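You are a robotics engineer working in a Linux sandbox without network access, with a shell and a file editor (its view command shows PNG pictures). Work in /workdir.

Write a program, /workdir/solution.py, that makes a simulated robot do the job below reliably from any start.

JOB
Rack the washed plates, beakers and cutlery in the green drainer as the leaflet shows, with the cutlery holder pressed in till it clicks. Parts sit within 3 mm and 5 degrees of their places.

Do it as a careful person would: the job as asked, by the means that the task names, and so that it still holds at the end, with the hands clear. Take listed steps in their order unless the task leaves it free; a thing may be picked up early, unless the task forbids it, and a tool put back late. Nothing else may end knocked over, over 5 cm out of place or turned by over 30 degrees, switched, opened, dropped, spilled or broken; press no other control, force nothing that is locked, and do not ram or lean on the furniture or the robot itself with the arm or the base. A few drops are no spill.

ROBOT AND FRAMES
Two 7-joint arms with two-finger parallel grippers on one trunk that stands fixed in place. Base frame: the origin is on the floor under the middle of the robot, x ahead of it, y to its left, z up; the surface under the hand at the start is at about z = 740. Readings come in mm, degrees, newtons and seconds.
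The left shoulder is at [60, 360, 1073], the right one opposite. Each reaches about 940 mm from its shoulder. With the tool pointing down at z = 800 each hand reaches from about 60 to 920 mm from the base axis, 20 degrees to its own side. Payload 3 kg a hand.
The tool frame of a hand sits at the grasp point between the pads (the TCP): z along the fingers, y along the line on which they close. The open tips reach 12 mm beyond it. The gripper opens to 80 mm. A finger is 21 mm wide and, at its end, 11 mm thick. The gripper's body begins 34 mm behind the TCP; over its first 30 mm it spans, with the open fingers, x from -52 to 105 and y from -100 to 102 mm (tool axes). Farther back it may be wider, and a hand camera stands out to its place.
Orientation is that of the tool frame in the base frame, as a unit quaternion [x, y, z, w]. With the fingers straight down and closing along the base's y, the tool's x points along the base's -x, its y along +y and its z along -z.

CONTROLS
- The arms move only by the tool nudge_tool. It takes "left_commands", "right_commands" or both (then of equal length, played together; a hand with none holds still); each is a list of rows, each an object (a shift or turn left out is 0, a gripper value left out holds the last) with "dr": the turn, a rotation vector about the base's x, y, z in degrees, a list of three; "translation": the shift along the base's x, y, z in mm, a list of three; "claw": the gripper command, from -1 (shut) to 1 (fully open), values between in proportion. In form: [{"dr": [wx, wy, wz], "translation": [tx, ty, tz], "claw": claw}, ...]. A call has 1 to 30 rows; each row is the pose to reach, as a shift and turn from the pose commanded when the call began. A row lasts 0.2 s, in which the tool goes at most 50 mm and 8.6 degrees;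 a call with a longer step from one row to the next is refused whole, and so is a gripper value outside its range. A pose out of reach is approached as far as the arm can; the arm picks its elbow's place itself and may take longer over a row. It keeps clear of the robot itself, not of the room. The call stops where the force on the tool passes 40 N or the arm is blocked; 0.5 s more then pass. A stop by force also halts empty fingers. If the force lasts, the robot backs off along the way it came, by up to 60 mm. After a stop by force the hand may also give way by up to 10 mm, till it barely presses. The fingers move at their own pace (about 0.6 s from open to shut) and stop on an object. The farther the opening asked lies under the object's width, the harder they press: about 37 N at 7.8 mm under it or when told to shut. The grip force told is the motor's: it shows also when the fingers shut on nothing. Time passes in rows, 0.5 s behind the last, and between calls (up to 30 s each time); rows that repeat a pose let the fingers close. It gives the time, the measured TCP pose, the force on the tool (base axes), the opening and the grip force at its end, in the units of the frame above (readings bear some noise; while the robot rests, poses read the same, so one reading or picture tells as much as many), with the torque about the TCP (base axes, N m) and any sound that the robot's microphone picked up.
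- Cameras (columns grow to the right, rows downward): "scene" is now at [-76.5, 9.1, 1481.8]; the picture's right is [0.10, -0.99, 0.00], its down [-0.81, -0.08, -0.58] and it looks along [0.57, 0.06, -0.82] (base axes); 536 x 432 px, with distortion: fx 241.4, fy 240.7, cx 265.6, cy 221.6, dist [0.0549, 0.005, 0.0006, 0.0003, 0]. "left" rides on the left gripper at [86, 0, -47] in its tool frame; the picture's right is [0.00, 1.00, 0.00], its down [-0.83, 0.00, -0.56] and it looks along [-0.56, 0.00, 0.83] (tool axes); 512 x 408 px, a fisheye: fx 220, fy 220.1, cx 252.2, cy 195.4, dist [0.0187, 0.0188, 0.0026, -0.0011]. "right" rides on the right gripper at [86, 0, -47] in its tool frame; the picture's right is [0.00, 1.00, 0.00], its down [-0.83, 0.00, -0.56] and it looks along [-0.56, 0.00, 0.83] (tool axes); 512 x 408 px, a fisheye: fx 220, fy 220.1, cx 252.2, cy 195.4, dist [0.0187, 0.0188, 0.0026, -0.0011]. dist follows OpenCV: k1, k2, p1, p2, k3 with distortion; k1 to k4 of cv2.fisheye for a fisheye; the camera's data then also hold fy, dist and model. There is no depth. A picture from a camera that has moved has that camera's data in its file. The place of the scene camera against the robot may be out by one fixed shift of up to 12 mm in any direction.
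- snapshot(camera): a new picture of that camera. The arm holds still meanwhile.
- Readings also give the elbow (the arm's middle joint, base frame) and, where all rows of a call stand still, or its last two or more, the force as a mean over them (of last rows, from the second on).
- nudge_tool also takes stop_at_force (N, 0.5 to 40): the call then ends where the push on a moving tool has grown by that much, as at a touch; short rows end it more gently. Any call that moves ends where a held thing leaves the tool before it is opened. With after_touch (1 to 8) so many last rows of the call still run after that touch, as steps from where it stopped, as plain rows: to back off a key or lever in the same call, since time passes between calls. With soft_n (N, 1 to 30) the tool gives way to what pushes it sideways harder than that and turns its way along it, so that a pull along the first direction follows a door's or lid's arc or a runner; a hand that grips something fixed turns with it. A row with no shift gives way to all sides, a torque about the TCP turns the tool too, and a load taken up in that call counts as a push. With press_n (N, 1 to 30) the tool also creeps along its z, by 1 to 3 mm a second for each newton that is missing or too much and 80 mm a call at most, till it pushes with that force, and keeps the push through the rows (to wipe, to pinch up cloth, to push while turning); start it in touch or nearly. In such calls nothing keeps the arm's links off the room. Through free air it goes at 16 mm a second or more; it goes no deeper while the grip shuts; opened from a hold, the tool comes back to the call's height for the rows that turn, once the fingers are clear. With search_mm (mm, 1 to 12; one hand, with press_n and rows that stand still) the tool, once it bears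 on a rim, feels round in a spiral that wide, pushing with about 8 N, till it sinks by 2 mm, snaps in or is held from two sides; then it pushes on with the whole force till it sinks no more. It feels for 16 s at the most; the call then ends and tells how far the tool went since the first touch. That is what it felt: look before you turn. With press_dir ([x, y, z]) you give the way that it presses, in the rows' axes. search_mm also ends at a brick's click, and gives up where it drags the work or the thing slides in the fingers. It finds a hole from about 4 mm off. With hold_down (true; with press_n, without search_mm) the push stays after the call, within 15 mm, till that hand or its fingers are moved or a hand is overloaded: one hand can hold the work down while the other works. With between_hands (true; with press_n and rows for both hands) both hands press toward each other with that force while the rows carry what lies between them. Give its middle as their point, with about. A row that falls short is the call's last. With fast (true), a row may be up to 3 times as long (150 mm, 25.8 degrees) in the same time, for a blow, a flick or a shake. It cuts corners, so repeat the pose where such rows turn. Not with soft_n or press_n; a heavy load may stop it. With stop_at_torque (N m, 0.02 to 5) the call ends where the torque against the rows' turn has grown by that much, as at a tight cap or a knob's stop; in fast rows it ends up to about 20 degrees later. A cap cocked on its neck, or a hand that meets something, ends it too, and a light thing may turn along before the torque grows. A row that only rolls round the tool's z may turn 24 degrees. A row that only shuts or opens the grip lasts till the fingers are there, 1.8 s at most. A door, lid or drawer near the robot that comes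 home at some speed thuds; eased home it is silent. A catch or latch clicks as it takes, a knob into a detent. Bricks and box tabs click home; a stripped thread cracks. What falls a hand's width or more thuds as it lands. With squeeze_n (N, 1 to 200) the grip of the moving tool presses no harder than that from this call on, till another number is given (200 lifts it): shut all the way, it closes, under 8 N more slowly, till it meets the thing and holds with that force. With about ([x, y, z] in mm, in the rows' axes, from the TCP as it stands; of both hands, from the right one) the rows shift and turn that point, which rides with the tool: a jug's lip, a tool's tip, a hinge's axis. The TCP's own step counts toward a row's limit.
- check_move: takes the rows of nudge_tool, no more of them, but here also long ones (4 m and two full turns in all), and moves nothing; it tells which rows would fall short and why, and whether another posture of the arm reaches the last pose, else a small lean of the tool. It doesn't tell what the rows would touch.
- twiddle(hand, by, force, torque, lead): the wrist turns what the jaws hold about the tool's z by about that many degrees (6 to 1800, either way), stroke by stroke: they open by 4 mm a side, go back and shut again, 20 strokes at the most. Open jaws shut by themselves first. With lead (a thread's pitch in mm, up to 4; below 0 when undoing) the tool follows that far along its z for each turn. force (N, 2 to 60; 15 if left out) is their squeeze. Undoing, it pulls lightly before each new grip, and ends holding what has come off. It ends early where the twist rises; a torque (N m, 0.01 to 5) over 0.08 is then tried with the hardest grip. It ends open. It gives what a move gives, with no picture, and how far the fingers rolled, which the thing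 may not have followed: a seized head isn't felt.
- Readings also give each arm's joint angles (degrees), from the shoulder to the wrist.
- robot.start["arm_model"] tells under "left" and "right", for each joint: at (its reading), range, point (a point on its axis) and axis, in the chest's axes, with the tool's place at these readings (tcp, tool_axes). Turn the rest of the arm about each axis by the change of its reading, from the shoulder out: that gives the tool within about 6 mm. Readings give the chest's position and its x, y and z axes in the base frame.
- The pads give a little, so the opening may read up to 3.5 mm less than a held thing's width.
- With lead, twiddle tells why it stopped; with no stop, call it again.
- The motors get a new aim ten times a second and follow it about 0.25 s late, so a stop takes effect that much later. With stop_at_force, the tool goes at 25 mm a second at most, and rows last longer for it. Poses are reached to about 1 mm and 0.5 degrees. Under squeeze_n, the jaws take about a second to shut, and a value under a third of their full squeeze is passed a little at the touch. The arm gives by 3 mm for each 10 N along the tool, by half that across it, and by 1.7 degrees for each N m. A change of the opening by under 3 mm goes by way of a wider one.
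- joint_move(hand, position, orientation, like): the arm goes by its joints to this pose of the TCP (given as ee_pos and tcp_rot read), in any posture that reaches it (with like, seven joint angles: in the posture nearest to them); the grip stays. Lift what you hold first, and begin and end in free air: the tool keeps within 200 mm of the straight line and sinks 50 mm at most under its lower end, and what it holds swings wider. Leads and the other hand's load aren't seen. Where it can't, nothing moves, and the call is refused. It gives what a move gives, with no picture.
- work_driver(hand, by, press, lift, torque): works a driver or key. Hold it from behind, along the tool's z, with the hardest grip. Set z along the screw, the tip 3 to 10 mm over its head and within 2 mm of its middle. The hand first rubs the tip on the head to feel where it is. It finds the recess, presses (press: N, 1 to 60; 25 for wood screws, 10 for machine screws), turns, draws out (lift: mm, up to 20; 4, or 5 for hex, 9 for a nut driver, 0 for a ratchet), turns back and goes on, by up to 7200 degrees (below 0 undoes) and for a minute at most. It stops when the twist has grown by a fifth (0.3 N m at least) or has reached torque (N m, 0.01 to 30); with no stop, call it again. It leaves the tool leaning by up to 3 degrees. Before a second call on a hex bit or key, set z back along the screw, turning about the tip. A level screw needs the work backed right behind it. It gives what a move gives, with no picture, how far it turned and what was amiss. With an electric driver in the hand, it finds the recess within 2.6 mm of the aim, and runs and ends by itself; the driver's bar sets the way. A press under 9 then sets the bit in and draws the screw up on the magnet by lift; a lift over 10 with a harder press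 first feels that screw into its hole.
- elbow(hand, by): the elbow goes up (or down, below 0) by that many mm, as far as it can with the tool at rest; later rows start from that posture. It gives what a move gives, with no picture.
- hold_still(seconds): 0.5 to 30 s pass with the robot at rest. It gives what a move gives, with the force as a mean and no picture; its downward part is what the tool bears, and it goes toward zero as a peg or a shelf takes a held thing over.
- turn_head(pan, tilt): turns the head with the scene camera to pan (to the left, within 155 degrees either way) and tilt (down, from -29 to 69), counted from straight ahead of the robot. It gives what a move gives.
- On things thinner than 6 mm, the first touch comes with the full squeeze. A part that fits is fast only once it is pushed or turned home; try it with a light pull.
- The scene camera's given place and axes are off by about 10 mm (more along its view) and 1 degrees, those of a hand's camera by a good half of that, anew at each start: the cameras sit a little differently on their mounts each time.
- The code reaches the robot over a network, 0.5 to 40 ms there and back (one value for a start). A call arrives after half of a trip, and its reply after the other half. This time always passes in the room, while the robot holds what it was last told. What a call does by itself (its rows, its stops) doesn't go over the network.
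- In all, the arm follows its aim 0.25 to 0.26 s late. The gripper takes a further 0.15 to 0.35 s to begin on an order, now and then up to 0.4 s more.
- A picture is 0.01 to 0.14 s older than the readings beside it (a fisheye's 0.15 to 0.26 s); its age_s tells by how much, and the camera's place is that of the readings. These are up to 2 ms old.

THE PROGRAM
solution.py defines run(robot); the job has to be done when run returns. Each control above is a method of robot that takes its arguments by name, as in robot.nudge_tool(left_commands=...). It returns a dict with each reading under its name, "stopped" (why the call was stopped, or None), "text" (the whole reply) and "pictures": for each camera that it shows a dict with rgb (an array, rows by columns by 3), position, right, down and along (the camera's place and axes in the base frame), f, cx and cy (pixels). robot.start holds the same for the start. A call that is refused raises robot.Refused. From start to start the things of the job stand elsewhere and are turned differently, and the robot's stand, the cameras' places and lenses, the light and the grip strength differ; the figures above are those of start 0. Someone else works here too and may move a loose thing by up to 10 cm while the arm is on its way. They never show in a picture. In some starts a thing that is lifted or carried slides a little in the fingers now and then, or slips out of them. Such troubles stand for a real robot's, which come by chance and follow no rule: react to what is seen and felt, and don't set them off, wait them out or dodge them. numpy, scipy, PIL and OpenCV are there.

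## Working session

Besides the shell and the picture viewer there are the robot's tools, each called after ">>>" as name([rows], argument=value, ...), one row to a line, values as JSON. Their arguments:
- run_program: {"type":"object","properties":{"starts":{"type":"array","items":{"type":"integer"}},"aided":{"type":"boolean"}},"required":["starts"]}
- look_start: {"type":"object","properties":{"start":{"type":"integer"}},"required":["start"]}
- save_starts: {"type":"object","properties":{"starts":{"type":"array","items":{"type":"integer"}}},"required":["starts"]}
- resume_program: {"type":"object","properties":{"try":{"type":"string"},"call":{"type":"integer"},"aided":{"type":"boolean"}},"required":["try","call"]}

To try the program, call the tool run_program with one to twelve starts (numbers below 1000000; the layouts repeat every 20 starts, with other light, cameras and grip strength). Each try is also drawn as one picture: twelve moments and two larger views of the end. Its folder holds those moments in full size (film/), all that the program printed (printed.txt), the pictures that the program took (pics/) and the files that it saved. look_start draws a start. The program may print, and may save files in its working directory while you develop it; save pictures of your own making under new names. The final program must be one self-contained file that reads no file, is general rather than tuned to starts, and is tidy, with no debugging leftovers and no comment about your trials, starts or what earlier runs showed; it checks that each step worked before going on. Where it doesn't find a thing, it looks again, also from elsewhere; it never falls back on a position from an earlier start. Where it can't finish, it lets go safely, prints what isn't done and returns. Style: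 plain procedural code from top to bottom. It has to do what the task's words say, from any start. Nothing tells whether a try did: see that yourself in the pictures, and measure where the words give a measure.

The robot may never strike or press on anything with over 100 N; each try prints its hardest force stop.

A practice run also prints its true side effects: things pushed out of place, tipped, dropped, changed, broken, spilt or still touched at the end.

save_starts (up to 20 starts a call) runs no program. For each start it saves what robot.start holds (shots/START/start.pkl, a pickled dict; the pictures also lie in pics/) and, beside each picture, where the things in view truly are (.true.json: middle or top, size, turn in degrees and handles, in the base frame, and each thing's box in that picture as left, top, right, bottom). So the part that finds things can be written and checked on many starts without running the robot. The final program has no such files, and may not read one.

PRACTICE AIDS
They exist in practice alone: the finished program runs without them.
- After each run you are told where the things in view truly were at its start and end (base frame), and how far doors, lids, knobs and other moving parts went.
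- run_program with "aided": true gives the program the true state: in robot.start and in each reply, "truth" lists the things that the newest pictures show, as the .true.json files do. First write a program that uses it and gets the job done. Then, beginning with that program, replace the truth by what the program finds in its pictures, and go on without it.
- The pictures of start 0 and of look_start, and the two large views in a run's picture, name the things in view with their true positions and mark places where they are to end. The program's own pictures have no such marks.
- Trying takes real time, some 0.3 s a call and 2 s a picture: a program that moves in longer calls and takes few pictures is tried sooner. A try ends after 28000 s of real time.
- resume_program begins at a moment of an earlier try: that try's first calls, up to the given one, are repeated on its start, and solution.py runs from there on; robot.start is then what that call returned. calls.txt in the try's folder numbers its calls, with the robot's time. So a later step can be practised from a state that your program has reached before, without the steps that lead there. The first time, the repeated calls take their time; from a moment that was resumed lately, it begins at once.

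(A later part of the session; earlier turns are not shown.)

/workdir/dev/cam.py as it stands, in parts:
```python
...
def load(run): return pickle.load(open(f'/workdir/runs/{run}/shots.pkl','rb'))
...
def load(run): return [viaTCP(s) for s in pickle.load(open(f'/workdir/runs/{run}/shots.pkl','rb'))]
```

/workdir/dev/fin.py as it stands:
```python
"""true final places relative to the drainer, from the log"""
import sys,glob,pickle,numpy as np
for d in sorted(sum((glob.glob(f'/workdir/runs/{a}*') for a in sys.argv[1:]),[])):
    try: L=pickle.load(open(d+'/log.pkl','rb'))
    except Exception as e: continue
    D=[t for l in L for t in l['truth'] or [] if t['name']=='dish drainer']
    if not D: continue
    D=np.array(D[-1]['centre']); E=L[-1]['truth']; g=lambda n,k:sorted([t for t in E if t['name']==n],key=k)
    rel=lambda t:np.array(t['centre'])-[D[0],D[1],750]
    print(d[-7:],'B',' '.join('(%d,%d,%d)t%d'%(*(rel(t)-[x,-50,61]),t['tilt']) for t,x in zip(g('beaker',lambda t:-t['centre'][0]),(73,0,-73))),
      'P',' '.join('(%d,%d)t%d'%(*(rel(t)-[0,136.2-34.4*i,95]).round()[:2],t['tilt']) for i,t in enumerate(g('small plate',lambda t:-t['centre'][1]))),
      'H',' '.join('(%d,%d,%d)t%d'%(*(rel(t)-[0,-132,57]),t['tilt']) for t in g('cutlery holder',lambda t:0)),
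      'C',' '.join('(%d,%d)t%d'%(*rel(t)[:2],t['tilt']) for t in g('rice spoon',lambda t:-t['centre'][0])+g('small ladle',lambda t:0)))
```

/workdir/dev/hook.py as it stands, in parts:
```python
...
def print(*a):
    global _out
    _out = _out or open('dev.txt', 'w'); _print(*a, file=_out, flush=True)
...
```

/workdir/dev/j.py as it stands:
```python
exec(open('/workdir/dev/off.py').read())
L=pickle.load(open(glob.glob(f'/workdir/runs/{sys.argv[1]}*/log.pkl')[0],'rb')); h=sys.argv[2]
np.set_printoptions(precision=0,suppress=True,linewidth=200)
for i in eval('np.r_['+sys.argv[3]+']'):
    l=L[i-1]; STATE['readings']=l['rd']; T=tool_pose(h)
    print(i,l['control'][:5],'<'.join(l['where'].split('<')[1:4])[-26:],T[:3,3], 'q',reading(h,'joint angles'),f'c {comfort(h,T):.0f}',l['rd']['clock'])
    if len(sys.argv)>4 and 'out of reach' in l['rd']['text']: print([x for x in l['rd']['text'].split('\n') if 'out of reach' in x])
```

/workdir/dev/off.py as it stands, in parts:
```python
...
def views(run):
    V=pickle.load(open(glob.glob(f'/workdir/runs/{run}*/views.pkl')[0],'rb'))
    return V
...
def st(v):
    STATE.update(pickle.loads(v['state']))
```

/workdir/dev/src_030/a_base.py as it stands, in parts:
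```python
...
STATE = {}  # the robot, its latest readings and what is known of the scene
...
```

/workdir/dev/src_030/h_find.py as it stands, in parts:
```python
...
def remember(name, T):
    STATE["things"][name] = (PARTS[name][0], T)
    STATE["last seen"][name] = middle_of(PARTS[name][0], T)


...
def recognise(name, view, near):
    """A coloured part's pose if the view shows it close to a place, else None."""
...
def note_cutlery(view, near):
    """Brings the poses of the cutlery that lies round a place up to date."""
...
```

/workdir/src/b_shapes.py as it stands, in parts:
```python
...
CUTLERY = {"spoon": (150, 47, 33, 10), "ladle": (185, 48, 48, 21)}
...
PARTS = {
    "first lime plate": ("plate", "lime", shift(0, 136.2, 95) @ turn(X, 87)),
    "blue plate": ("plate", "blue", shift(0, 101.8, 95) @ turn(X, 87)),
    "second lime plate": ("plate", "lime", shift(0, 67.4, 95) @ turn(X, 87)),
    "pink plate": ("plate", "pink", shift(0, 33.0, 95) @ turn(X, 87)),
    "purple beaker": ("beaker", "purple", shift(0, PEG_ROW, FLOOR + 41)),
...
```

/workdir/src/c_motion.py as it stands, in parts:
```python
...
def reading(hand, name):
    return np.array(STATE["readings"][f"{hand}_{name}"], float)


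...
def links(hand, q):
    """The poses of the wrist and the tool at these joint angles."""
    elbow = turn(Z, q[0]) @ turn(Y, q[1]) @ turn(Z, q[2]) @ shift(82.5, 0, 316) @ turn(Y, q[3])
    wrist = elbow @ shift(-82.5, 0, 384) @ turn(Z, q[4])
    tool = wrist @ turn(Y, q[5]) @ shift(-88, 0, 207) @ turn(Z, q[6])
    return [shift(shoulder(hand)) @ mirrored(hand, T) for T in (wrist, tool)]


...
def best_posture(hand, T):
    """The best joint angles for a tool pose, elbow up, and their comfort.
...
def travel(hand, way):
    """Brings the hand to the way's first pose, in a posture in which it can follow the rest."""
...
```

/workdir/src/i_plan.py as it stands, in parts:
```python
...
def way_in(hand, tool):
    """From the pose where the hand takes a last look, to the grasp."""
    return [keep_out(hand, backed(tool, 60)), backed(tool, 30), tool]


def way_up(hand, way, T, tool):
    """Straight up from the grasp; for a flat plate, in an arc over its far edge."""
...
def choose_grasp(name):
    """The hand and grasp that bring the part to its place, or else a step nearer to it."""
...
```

>>> run_program(starts=[160,168,170,179,173,178,177,166,165,171], aided=true)

```text
start 160: the program ran to its end; ended at 920 s after 643 calls; force stops 0; side effects: none; picture: runs/034_start160/film.png
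truly, at the start (base frame, mm): small plate middle [315.0, 295.0, 763.0], turned -90.0 degrees; small plate middle [561.0, 502.0, 763.0], turned 109.0 degrees; small plate middle [495.0, 295.0, 763.0], turned -90.0 degrees; small plate middle [322.0, 549.0, 763.0], turned -2.0 degrees; beaker middle [358.0, -415.0, 787.0], turned 136.0 degrees; beaker middle [615.0, -359.0, 781.0], turned 126.0 degrees; beaker middle [581.0, -156.0, 791.0], turned 21.0 degrees; rice spoon middle [390.0, -255.0, 755.0], turned 27.0 degrees; rice spoon middle [333.0, -255.0, 755.0], turned 27.0 degrees; small ladle middle [270.0, -273.0, 761.0], turned 101.0 degrees; cutlery holder middle [465.0, -240.0, 788.0], turned -179.0 degrees; drainer leaflet middle [761.0, 165.0, 873.0], turned -86.0 degrees; dish drainer middle [405.0, 25.0, 794.0], turned -90.0 degrees; long draining board middle [405.0, 90.0, 754.0], turned -90.0 degrees
truly, at the end (base frame, mm): small plate middle [405.0, 93.0, 846.0], turned -177.0 degrees; small plate middle [405.0, 127.0, 846.0], turned 170.0 degrees; small plate middle [405.0, 161.0, 846.0], turned 0.0 degrees; small plate middle [405.0, 59.0, 846.0], turned 0.0 degrees; beaker middle [332.0, -25.0, 811.0], turned -82.0 degrees; beaker middle [405.0, -24.0, 811.0], turned 179.0 degrees; beaker middle [478.0, -23.0, 811.0], turned 80.0 degrees; rice spoon middle [360.0, -123.0, 851.0], turned -91.0 degrees; rice spoon middle [449.0, -124.0, 851.0], turned -89.0 degrees; small ladle middle [270.0, -273.0, 761.0], turned 100.0 degrees; cutlery holder middle [405.0, -107.0, 808.0], turned 90.0 degrees
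real 1804 racked 10

start 168: the program ran to its end; ended at 795 s after 547 calls; force stops 0; side effects: none; picture: runs/034_start168/film.png
truly, at the start (base frame, mm): small plate middle [315.0, 395.0, 763.0], turned -90.0 degrees; small plate middle [511.0, 660.0, 763.0], turned 104.0 degrees; small plate middle [536.0, 429.0, 763.0], turned 94.0 degrees; small plate middle [315.0, 575.0, 763.0], turned -90.0 degrees; beaker middle [512.0, -117.0, 791.0], turned 82.0 degrees; beaker middle [618.0, -115.0, 781.0], turned 4.0 degrees; beaker middle [444.0, -276.0, 791.0], turned 89.0 degrees; rice spoon middle [390.0, -155.0, 755.0], turned 26.0 degrees; rice spoon middle [333.0, -155.0, 755.0], turned 26.0 degrees; small ladle middle [270.0, -173.0, 761.0], turned 100.0 degrees; cutlery holder middle [587.0, -344.0, 778.0], turned 86.0 degrees; dish drainer middle [405.0, 125.0, 794.0], turned -90.0 degrees; long draining board middle [405.0, 190.0, 754.0], turned -90.0 degrees; drainer leaflet middle [748.0, 198.0, 873.0], turned -85.0 degrees
truly, at the end (base frame, mm): small plate middle [405.0, 193.0, 846.0], turned -1.0 degrees; small plate middle [405.0, 227.0, 846.0], turned 171.0 degrees; small plate middle [405.0, 261.0, 846.0], turned 177.0 degrees; small plate middle [405.0, 159.0, 845.0], turned -166.0 degrees; beaker middle [332.0, 74.0, 811.0], turned 67.0 degrees; beaker middle [406.0, 75.0, 811.0], turned 31.0 degrees; beaker middle [478.0, 76.0, 811.0], turned 166.0 degrees; rice spoon middle [366.0, -24.0, 850.0], turned -78.0 degrees; rice spoon middle [449.0, -24.0, 850.0], turned -88.0 degrees; small ladle middle [406.0, -34.0, 866.0], turned -88.0 degrees; cutlery holder middle [406.0, -8.0, 808.0], turned 90.0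 degrees
real 1585 racked 11

start 170: the program ran to its end; ended at 889 s after 622 calls; force stops 0; side effects: none; picture: runs/034_start170/film.png
truly, at the start (base frame, mm): small plate middle [272.0, 347.0, 763.0], turned 16.0 degrees; small plate middle [567.0, 541.0, 763.0], turned 166.0 degrees; small plate middle [495.0, 345.0, 763.0], turned -90.0 degrees; small plate middle [338.0, 545.0, 763.0], turned -166.0 degrees; beaker middle [399.0, -373.0, 786.0], turned -53.0 degrees; beaker middle [561.0, -369.0, 787.0], turned 169.0 degrees; beaker middle [629.0, -155.0, 781.0], turned -64.0 degrees; rice spoon middle [390.0, -205.0, 755.0], turned 27.0 degrees; rice spoon middle [333.0, -205.0, 755.0], turned 27.0 degrees; small ladle middle [270.0, -223.0, 761.0], turned 101.0 degrees; cutlery holder middle [517.0, -174.0, 788.0], turned -16.0 degrees; dish drainer middle [405.0, 75.0, 794.0], turned -90.0 degrees; drainer leaflet middle [705.0, 133.0, 873.0], turned -88.0 degrees; long draining board middle [405.0, 140.0, 754.0], turned -90.0 degrees
truly, at the end (base frame, mm): small plate middle [405.0, 142.0, 844.0], turned 162.0 degrees; small plate middle [405.0, 176.0, 845.0], turned -179.0 degrees; small plate middle [405.0, 210.0, 845.0], turned 0.0 degrees; small plate middle [405.0, 108.0, 846.0], turned -178.0 degrees; beaker middle [332.0, 27.0, 811.0], turned -86.0 degrees; beaker middle [405.0, 26.0, 811.0], turned 175.0 degrees; beaker middle [477.0, 27.0, 811.0], turned 5.0 degrees; rice spoon middle [360.0, -74.0, 850.0], turned -91.0 degrees; rice spoon middle [446.0, -75.0, 850.0], turned -95.0 degrees; small ladle middle [406.0, -84.0, 866.0], turned -87.0 degrees; cutlery holder middle [404.0, -58.0, 808.0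], turned -91.0 degrees
real 1726 racked 11

start 179: the program ran to its end; ended at 1058 s after 719 calls; force stops 0; side effects: none; picture: runs/034_start179/film.png
truly, at the start (base frame, mm): small plate middle [270.0, 330.0, 763.0], turned -148.0 degrees; small plate middle [537.0, 562.0, 763.0], turned 114.0 degrees; small plate middle [523.0, 305.0, 763.0], turned -82.0 degrees; small plate middle [281.0, 539.0, 763.0], turned -95.0 degrees; beaker middle [465.0, -437.0, 781.0], turned -61.0 degrees; beaker middle [641.0, -342.0, 765.0], turned 120.0 degrees; beaker middle [583.0, 78.0, 791.0], turned -90.0 degrees; rice spoon middle [390.0, -255.0, 755.0], turned 26.0 degrees; rice spoon middle [333.0, -255.0, 755.0], turned 26.0 degrees; small ladle middle [270.0, -273.0, 761.0], turned 101.0 degrees; cutlery holder middle [461.0, -305.0, 788.0], turned 4.0 degrees; drainer leaflet middle [749.0, 27.0, 873.0], turned -87.0 degrees; dish drainer middle [405.0, 25.0, 794.0], turned -90.0 degrees; long draining board middle [405.0, 90.0, 754.0], turned -90.0 degrees
truly, at the end (base frame, mm): small plate middle [405.0, 93.0, 845.0], turned -6.0 degrees; small plate middle [405.0, 127.0, 844.0], turned 174.0 degrees; small plate middle [405.0, 161.0, 846.0], turned -1.0 degrees; small plate middle [405.0, 59.0, 844.0], turned -6.0 degrees; beaker middle [333.0, -24.0, 811.0], turned -34.0 degrees; beaker middle [404.0, -25.0, 811.0], turned -147.0 degrees; beaker middle [478.0, -24.0, 811.0], turned 76.0 degrees; rice spoon middle [361.0, -125.0, 850.0], turned -91.0 degrees; rice spoon middle [447.0, -125.0, 850.0], turned -90.0 degrees; small ladle middle [270.0, -273.0, 761.0], turned 100.0 degrees; cutlery holder middle [405.0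, -108.0, 808.0], turned -90.0 degrees
real 1989 racked 10

start 173: the program ran to its end; ended at 717 s after 488 calls; force stops 0; side effects: none; picture: runs/034_start173/film.png
truly, at the start (base frame, mm): small plate middle [415.0, 345.0, 763.0], turned -90.0 degrees; small plate middle [641.0, 571.0, 763.0], turned -109.0 degrees; small plate middle [595.0, 345.0, 763.0], turned -90.0 degrees; small plate middle [401.0, 607.0, 763.0], turned 150.0 degrees; beaker middle [675.0, -220.0, 791.0], turned -142.0 degrees; beaker middle [572.0, -240.0, 791.0], turned 1.0 degrees; beaker middle [675.0, -68.0, 791.0], turned -113.0 degrees; rice spoon middle [490.0, -205.0, 755.0], turned 27.0 degrees; rice spoon middle [433.0, -205.0, 755.0], turned 27.0 degrees; small ladle middle [370.0, -223.0, 761.0], turned 101.0 degrees; cutlery holder middle [454.0, -417.0, 757.0], turned 69.0 degrees; dish drainer middle [505.0, 75.0, 794.0], turned -90.0 degrees; long draining board middle [505.0, 140.0, 754.0], turned -90.0 degrees; drainer leaflet middle [843.0, 152.0, 873.0], turned -85.0 degrees
truly, at the end (base frame, mm): small plate middle [505.0, 143.0, 845.0], turned -16.0 degrees; small plate middle [505.0, 177.0, 844.0], turned -161.0 degrees; small plate middle [505.0, 211.0, 844.0], turned -174.0 degrees; small plate middle [505.0, 109.0, 846.0], turned 176.0 degrees; beaker middle [432.0, 26.0, 811.0], turned -146.0 degrees; beaker middle [505.0, 25.0, 811.0], turned 32.0 degrees; beaker middle [578.0, 25.0, 811.0], turned -51.0 degrees; rice spoon middle [461.0, -74.0, 850.0], turned -96.0 degrees; rice spoon middle [549.0, -74.0, 850.0], turned -89.0 degrees; small ladle middle [505.0, -84.0, 866.0], turned -91.0 degrees; cutlery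 holder middle [505.0, -57.0, 808.0], turned -90.0 degrees
real 1435 racked 11

start 178: the program ran to its end; ended at 760 s after 498 calls; force stops 0; side effects: none; picture: runs/034_start178/film.png
truly, at the start (base frame, mm): small plate middle [365.0, 345.0, 763.0], turned -90.0 degrees; small plate middle [545.0, 525.0, 763.0], turned -90.0 degrees; small plate middle [602.0, 353.0, 763.0], turned -91.0 degrees; small plate middle [365.0, 525.0, 763.0], turned -90.0 degrees; beaker middle [585.0, -403.0, 781.0], turned 131.0 degrees; beaker middle [686.0, -232.0, 781.0], turned 52.0 degrees; beaker middle [678.0, 58.0, 787.0], turned -106.0 degrees; rice spoon middle [440.0, -205.0, 755.0], turned 27.0 degrees; rice spoon middle [383.0, -205.0, 755.0], turned 27.0 degrees; small ladle middle [320.0, -223.0, 761.0], turned 101.0 degrees; cutlery holder middle [565.0, -288.0, 788.0], turned -130.0 degrees; drainer leaflet middle [793.0, 84.0, 873.0], turned -89.0 degrees; dish drainer middle [455.0, 75.0, 794.0], turned -90.0 degrees; long draining board middle [455.0, 140.0, 754.0], turned -90.0 degrees
truly, at the end (base frame, mm): small plate middle [455.0, 143.0, 846.0], turned -177.0 degrees; small plate middle [455.0, 177.0, 846.0], turned 0.0 degrees; small plate middle [455.0, 211.0, 845.0], turned -5.0 degrees; small plate middle [455.0, 109.0, 846.0], turned 8.0 degrees; beaker middle [381.0, 23.0, 811.0], turned 155.0 degrees; beaker middle [455.0, 26.0, 811.0], turned 98.0 degrees; beaker middle [527.0, 26.0, 811.0], turned 47.0 degrees; rice spoon middle [411.0, -74.0, 850.0], turned -93.0 degrees; rice spoon middle [500.0, -74.0, 850.0], turned -81.0 degrees; small ladle middle [456.0, -83.0, 866.0], turned -87.0 degrees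; cutlery holder middle [455.0, -57.0, 808.0], turned -90.0 degrees
real 1578 racked 11

start 177: the program ran to its end; ended at 1044 s after 690 calls; force stops 1, the hardest at 40 N; side effects: none; picture: runs/034_start177/film.png
truly, at the start (base frame, mm): small plate middle [403.0, 283.0, 763.0], turned -179.0 degrees; small plate middle [595.0, 475.0, 763.0], turned -90.0 degrees; small plate middle [595.0, 295.0, 763.0], turned -90.0 degrees; small plate middle [399.0, 510.0, 763.0], turned 25.0 degrees; beaker middle [705.0, -37.0, 787.0], turned -134.0 degrees; beaker middle [641.0, -386.0, 791.0], turned 22.0 degrees; beaker middle [733.0, -154.0, 766.0], turned -91.0 degrees; rice spoon middle [490.0, -255.0, 755.0], turned 26.0 degrees; rice spoon middle [433.0, -255.0, 755.0], turned 26.0 degrees; small ladle middle [370.0, -273.0, 761.0], turned 100.0 degrees; cutlery holder middle [484.0, -465.0, 757.0], turned 68.0 degrees; long draining board middle [505.0, 90.0, 754.0], turned -90.0 degrees; dish drainer middle [505.0, 25.0, 794.0], turned -90.0 degrees; drainer leaflet middle [866.0, 95.0, 873.0], turned -93.0 degrees
truly, at the end (base frame, mm): small plate middle [505.0, 93.0, 845.0], turned -178.0 degrees; small plate middle [505.0, 127.0, 846.0], turned -10.0 degrees; small plate middle [505.0, 161.0, 844.0], turned -6.0 degrees; small plate middle [505.0, 59.0, 846.0], turned 1.0 degrees; beaker middle [430.0, -25.0, 811.0], turned -79.0 degrees; beaker middle [504.0, -24.0, 811.0], turned 79.0 degrees; beaker middle [577.0, -25.0, 811.0], turned 22.0 degrees; rice spoon middle [460.0, -123.0, 850.0], turned -99.0 degrees; rice spoon middle [547.0, -123.0, 850.0], turned -93.0 degrees; small ladle middle [504.0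, -132.0, 866.0], turned -93.0 degrees; cutlery holder middle [505.0, -107.0, 808.0], turned -90.0 degrees
real 2086 racked 11

start 166: the program ran to its end; ended at 807 s after 520 calls; force stops 0; side effects: none; picture: runs/034_start166/film.png
truly, at the start (base frame, mm): small plate middle [365.0, 345.0, 763.0], turned -90.0 degrees; small plate middle [599.0, 573.0, 763.0], turned 9.0 degrees; small plate middle [545.0, 345.0, 763.0], turned -90.0 degrees; small plate middle [360.0, 621.0, 763.0], turned 73.0 degrees; beaker middle [686.0, -333.0, 766.0], turned -177.0 degrees; beaker middle [443.0, -399.0, 766.0], turned 21.0 degrees; beaker middle [685.0, -141.0, 781.0], turned 144.0 degrees; rice spoon middle [440.0, -205.0, 755.0], turned 26.0 degrees; rice spoon middle [383.0, -205.0, 755.0], turned 26.0 degrees; small ladle middle [320.0, -223.0, 761.0], turned 100.0 degrees; cutlery holder middle [554.0, -270.0, 788.0], turned 170.0 degrees; drainer leaflet middle [805.0, 167.0, 873.0], turned -96.0 degrees; long draining board middle [455.0, 140.0, 754.0], turned -90.0 degrees; dish drainer middle [455.0, 75.0, 794.0], turned -90.0 degrees
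truly, at the end (base frame, mm): small plate middle [455.0, 143.0, 846.0], turned -180.0 degrees; small plate middle [455.0, 177.0, 845.0], turned 2.0 degrees; small plate middle [455.0, 211.0, 845.0], turned -7.0 degrees; small plate middle [455.0, 109.0, 845.0], turned 6.0 degrees; beaker middle [382.0, 26.0, 811.0], turned 82.0 degrees; beaker middle [454.0, 24.0, 811.0], turned 154.0 degrees; beaker middle [528.0, 27.0, 811.0], turned -157.0 degrees; rice spoon middle [411.0, -74.0, 851.0], turned -91.0 degrees; rice spoon middle [500.0, -74.0, 851.0], turned -87.0 degrees; small ladle middle [456.0, -84.0, 866.0], turned -89.0 degrees; cutlery holder middle [455.0, -58.0, 808.0], turned 90.0 degrees
real 1595 racked 11

start 165: the program ran to its end; ended at 228 s after 376 calls; force stops 0; side effects: none; picture: runs/034_start165/film.png
truly, at the start (base frame, mm): small plate middle [345.0, 206.0, 763.0], turned -14.0 degrees; small plate middle [587.0, 368.0, 763.0], turned -172.0 degrees; small plate middle [545.0, 195.0, 763.0], turned -90.0 degrees; small plate middle [327.0, 409.0, 763.0], turned 94.0 degrees; beaker middle [675.0, -88.0, 775.0], turned 99.0 degrees; beaker middle [508.0, -321.0, 791.0], turned 102.0 degrees; beaker middle [681.0, -388.0, 781.0], turned 23.0 degrees; rice spoon middle [440.0, -355.0, 755.0], turned 27.0 degrees; rice spoon middle [383.0, -355.0, 755.0], turned 27.0 degrees; small ladle middle [320.0, -373.0, 761.0], turned 100.0 degrees; cutlery holder middle [520.0, -471.0, 788.0], turned -13.0 degrees; drainer leaflet middle [813.0, 60.0, 873.0], turned -92.0 degrees; long draining board middle [455.0, -10.0, 754.0], turned -90.0 degrees; dish drainer middle [455.0, -75.0, 794.0], turned -90.0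 degrees
truly, at the end (base frame, mm): small plate middle [345.0, 206.0, 763.0], turned -14.0 degrees; small plate middle [455.0, 27.0, 846.0], turned -176.0 degrees; small plate middle [455.0, 61.0, 846.0], turned 0.0 degrees; small plate middle [327.0, 409.0, 763.0], turned 94.0 degrees; beaker middle [675.0, -88.0, 775.0], turned 99.0 degrees; beaker middle [508.0, -321.0, 791.0], turned 102.0 degrees; beaker middle [681.0, -388.0, 781.0], turned 23.0 degrees; rice spoon middle [440.0, -355.0, 755.0], turned 26.0 degrees; rice spoon middle [383.0, -355.0, 755.0], turned 26.0 degrees; small ladle middle [320.0, -372.0, 761.0], turned 99.0 degrees; cutlery holder middle [520.0, -471.0, 788.0], turned -13.0 degrees
real 470 racked 2

start 171: the program ran to its end; ended at 917 s after 612 calls; force stops 0; side effects: none; picture: runs/034_start171/film.png
truly, at the start (base frame, mm): small plate middle [383.0, 304.0, 763.0], turned -95.0 degrees; small plate middle [590.0, 512.0, 763.0], turned -178.0 degrees; small plate middle [647.0, 319.0, 763.0], turned 177.0 degrees; small plate middle [379.0, 531.0, 763.0], turned 48.0 degrees; beaker middle [729.0, -379.0, 781.0], turned 69.0 degrees; beaker middle [597.0, -418.0, 787.0], turned 130.0 degrees; beaker middle [515.0, -415.0, 787.0], turned -95.0 degrees; rice spoon middle [490.0, -255.0, 755.0], turned 26.0 degrees; rice spoon middle [433.0, -255.0, 755.0], turned 26.0 degrees; small ladle middle [370.0, -273.0, 761.0], turned 100.0 degrees; cutlery holder middle [701.0, -223.0, 786.0], turned 129.0 degrees; dish drainer middle [505.0, 25.0, 794.0], turned -90.0 degrees; long draining board middle [505.0, 90.0, 754.0], turned -90.0 degrees; drainer leaflet middle [854.0, 118.0, 873.0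], turned -86.0 degrees
truly, at the end (base frame, mm): small plate middle [505.0, 93.0, 845.0], turned -26.0 degrees; small plate middle [505.0, 127.0, 844.0], turned -179.0 degrees; small plate middle [505.0, 161.0, 844.0], turned -177.0 degrees; small plate middle [505.0, 59.0, 845.0], turned 6.0 degrees; beaker middle [433.0, -24.0, 811.0], turned 83.0 degrees; beaker middle [505.0, -24.0, 811.0], turned 163.0 degrees; beaker middle [578.0, -25.0, 811.0], turned 115.0 degrees; rice spoon middle [460.0, -123.0, 851.0], turned -92.0 degrees; rice spoon middle [550.0, -124.0, 850.0], turned -85.0 degrees; small ladle middle [506.0, -133.0, 866.0], turned -90.0 degrees; cutlery holder middle [506.0, -107.0, 808.0], turned 90.0 degrees
real 1968 racked 11
```

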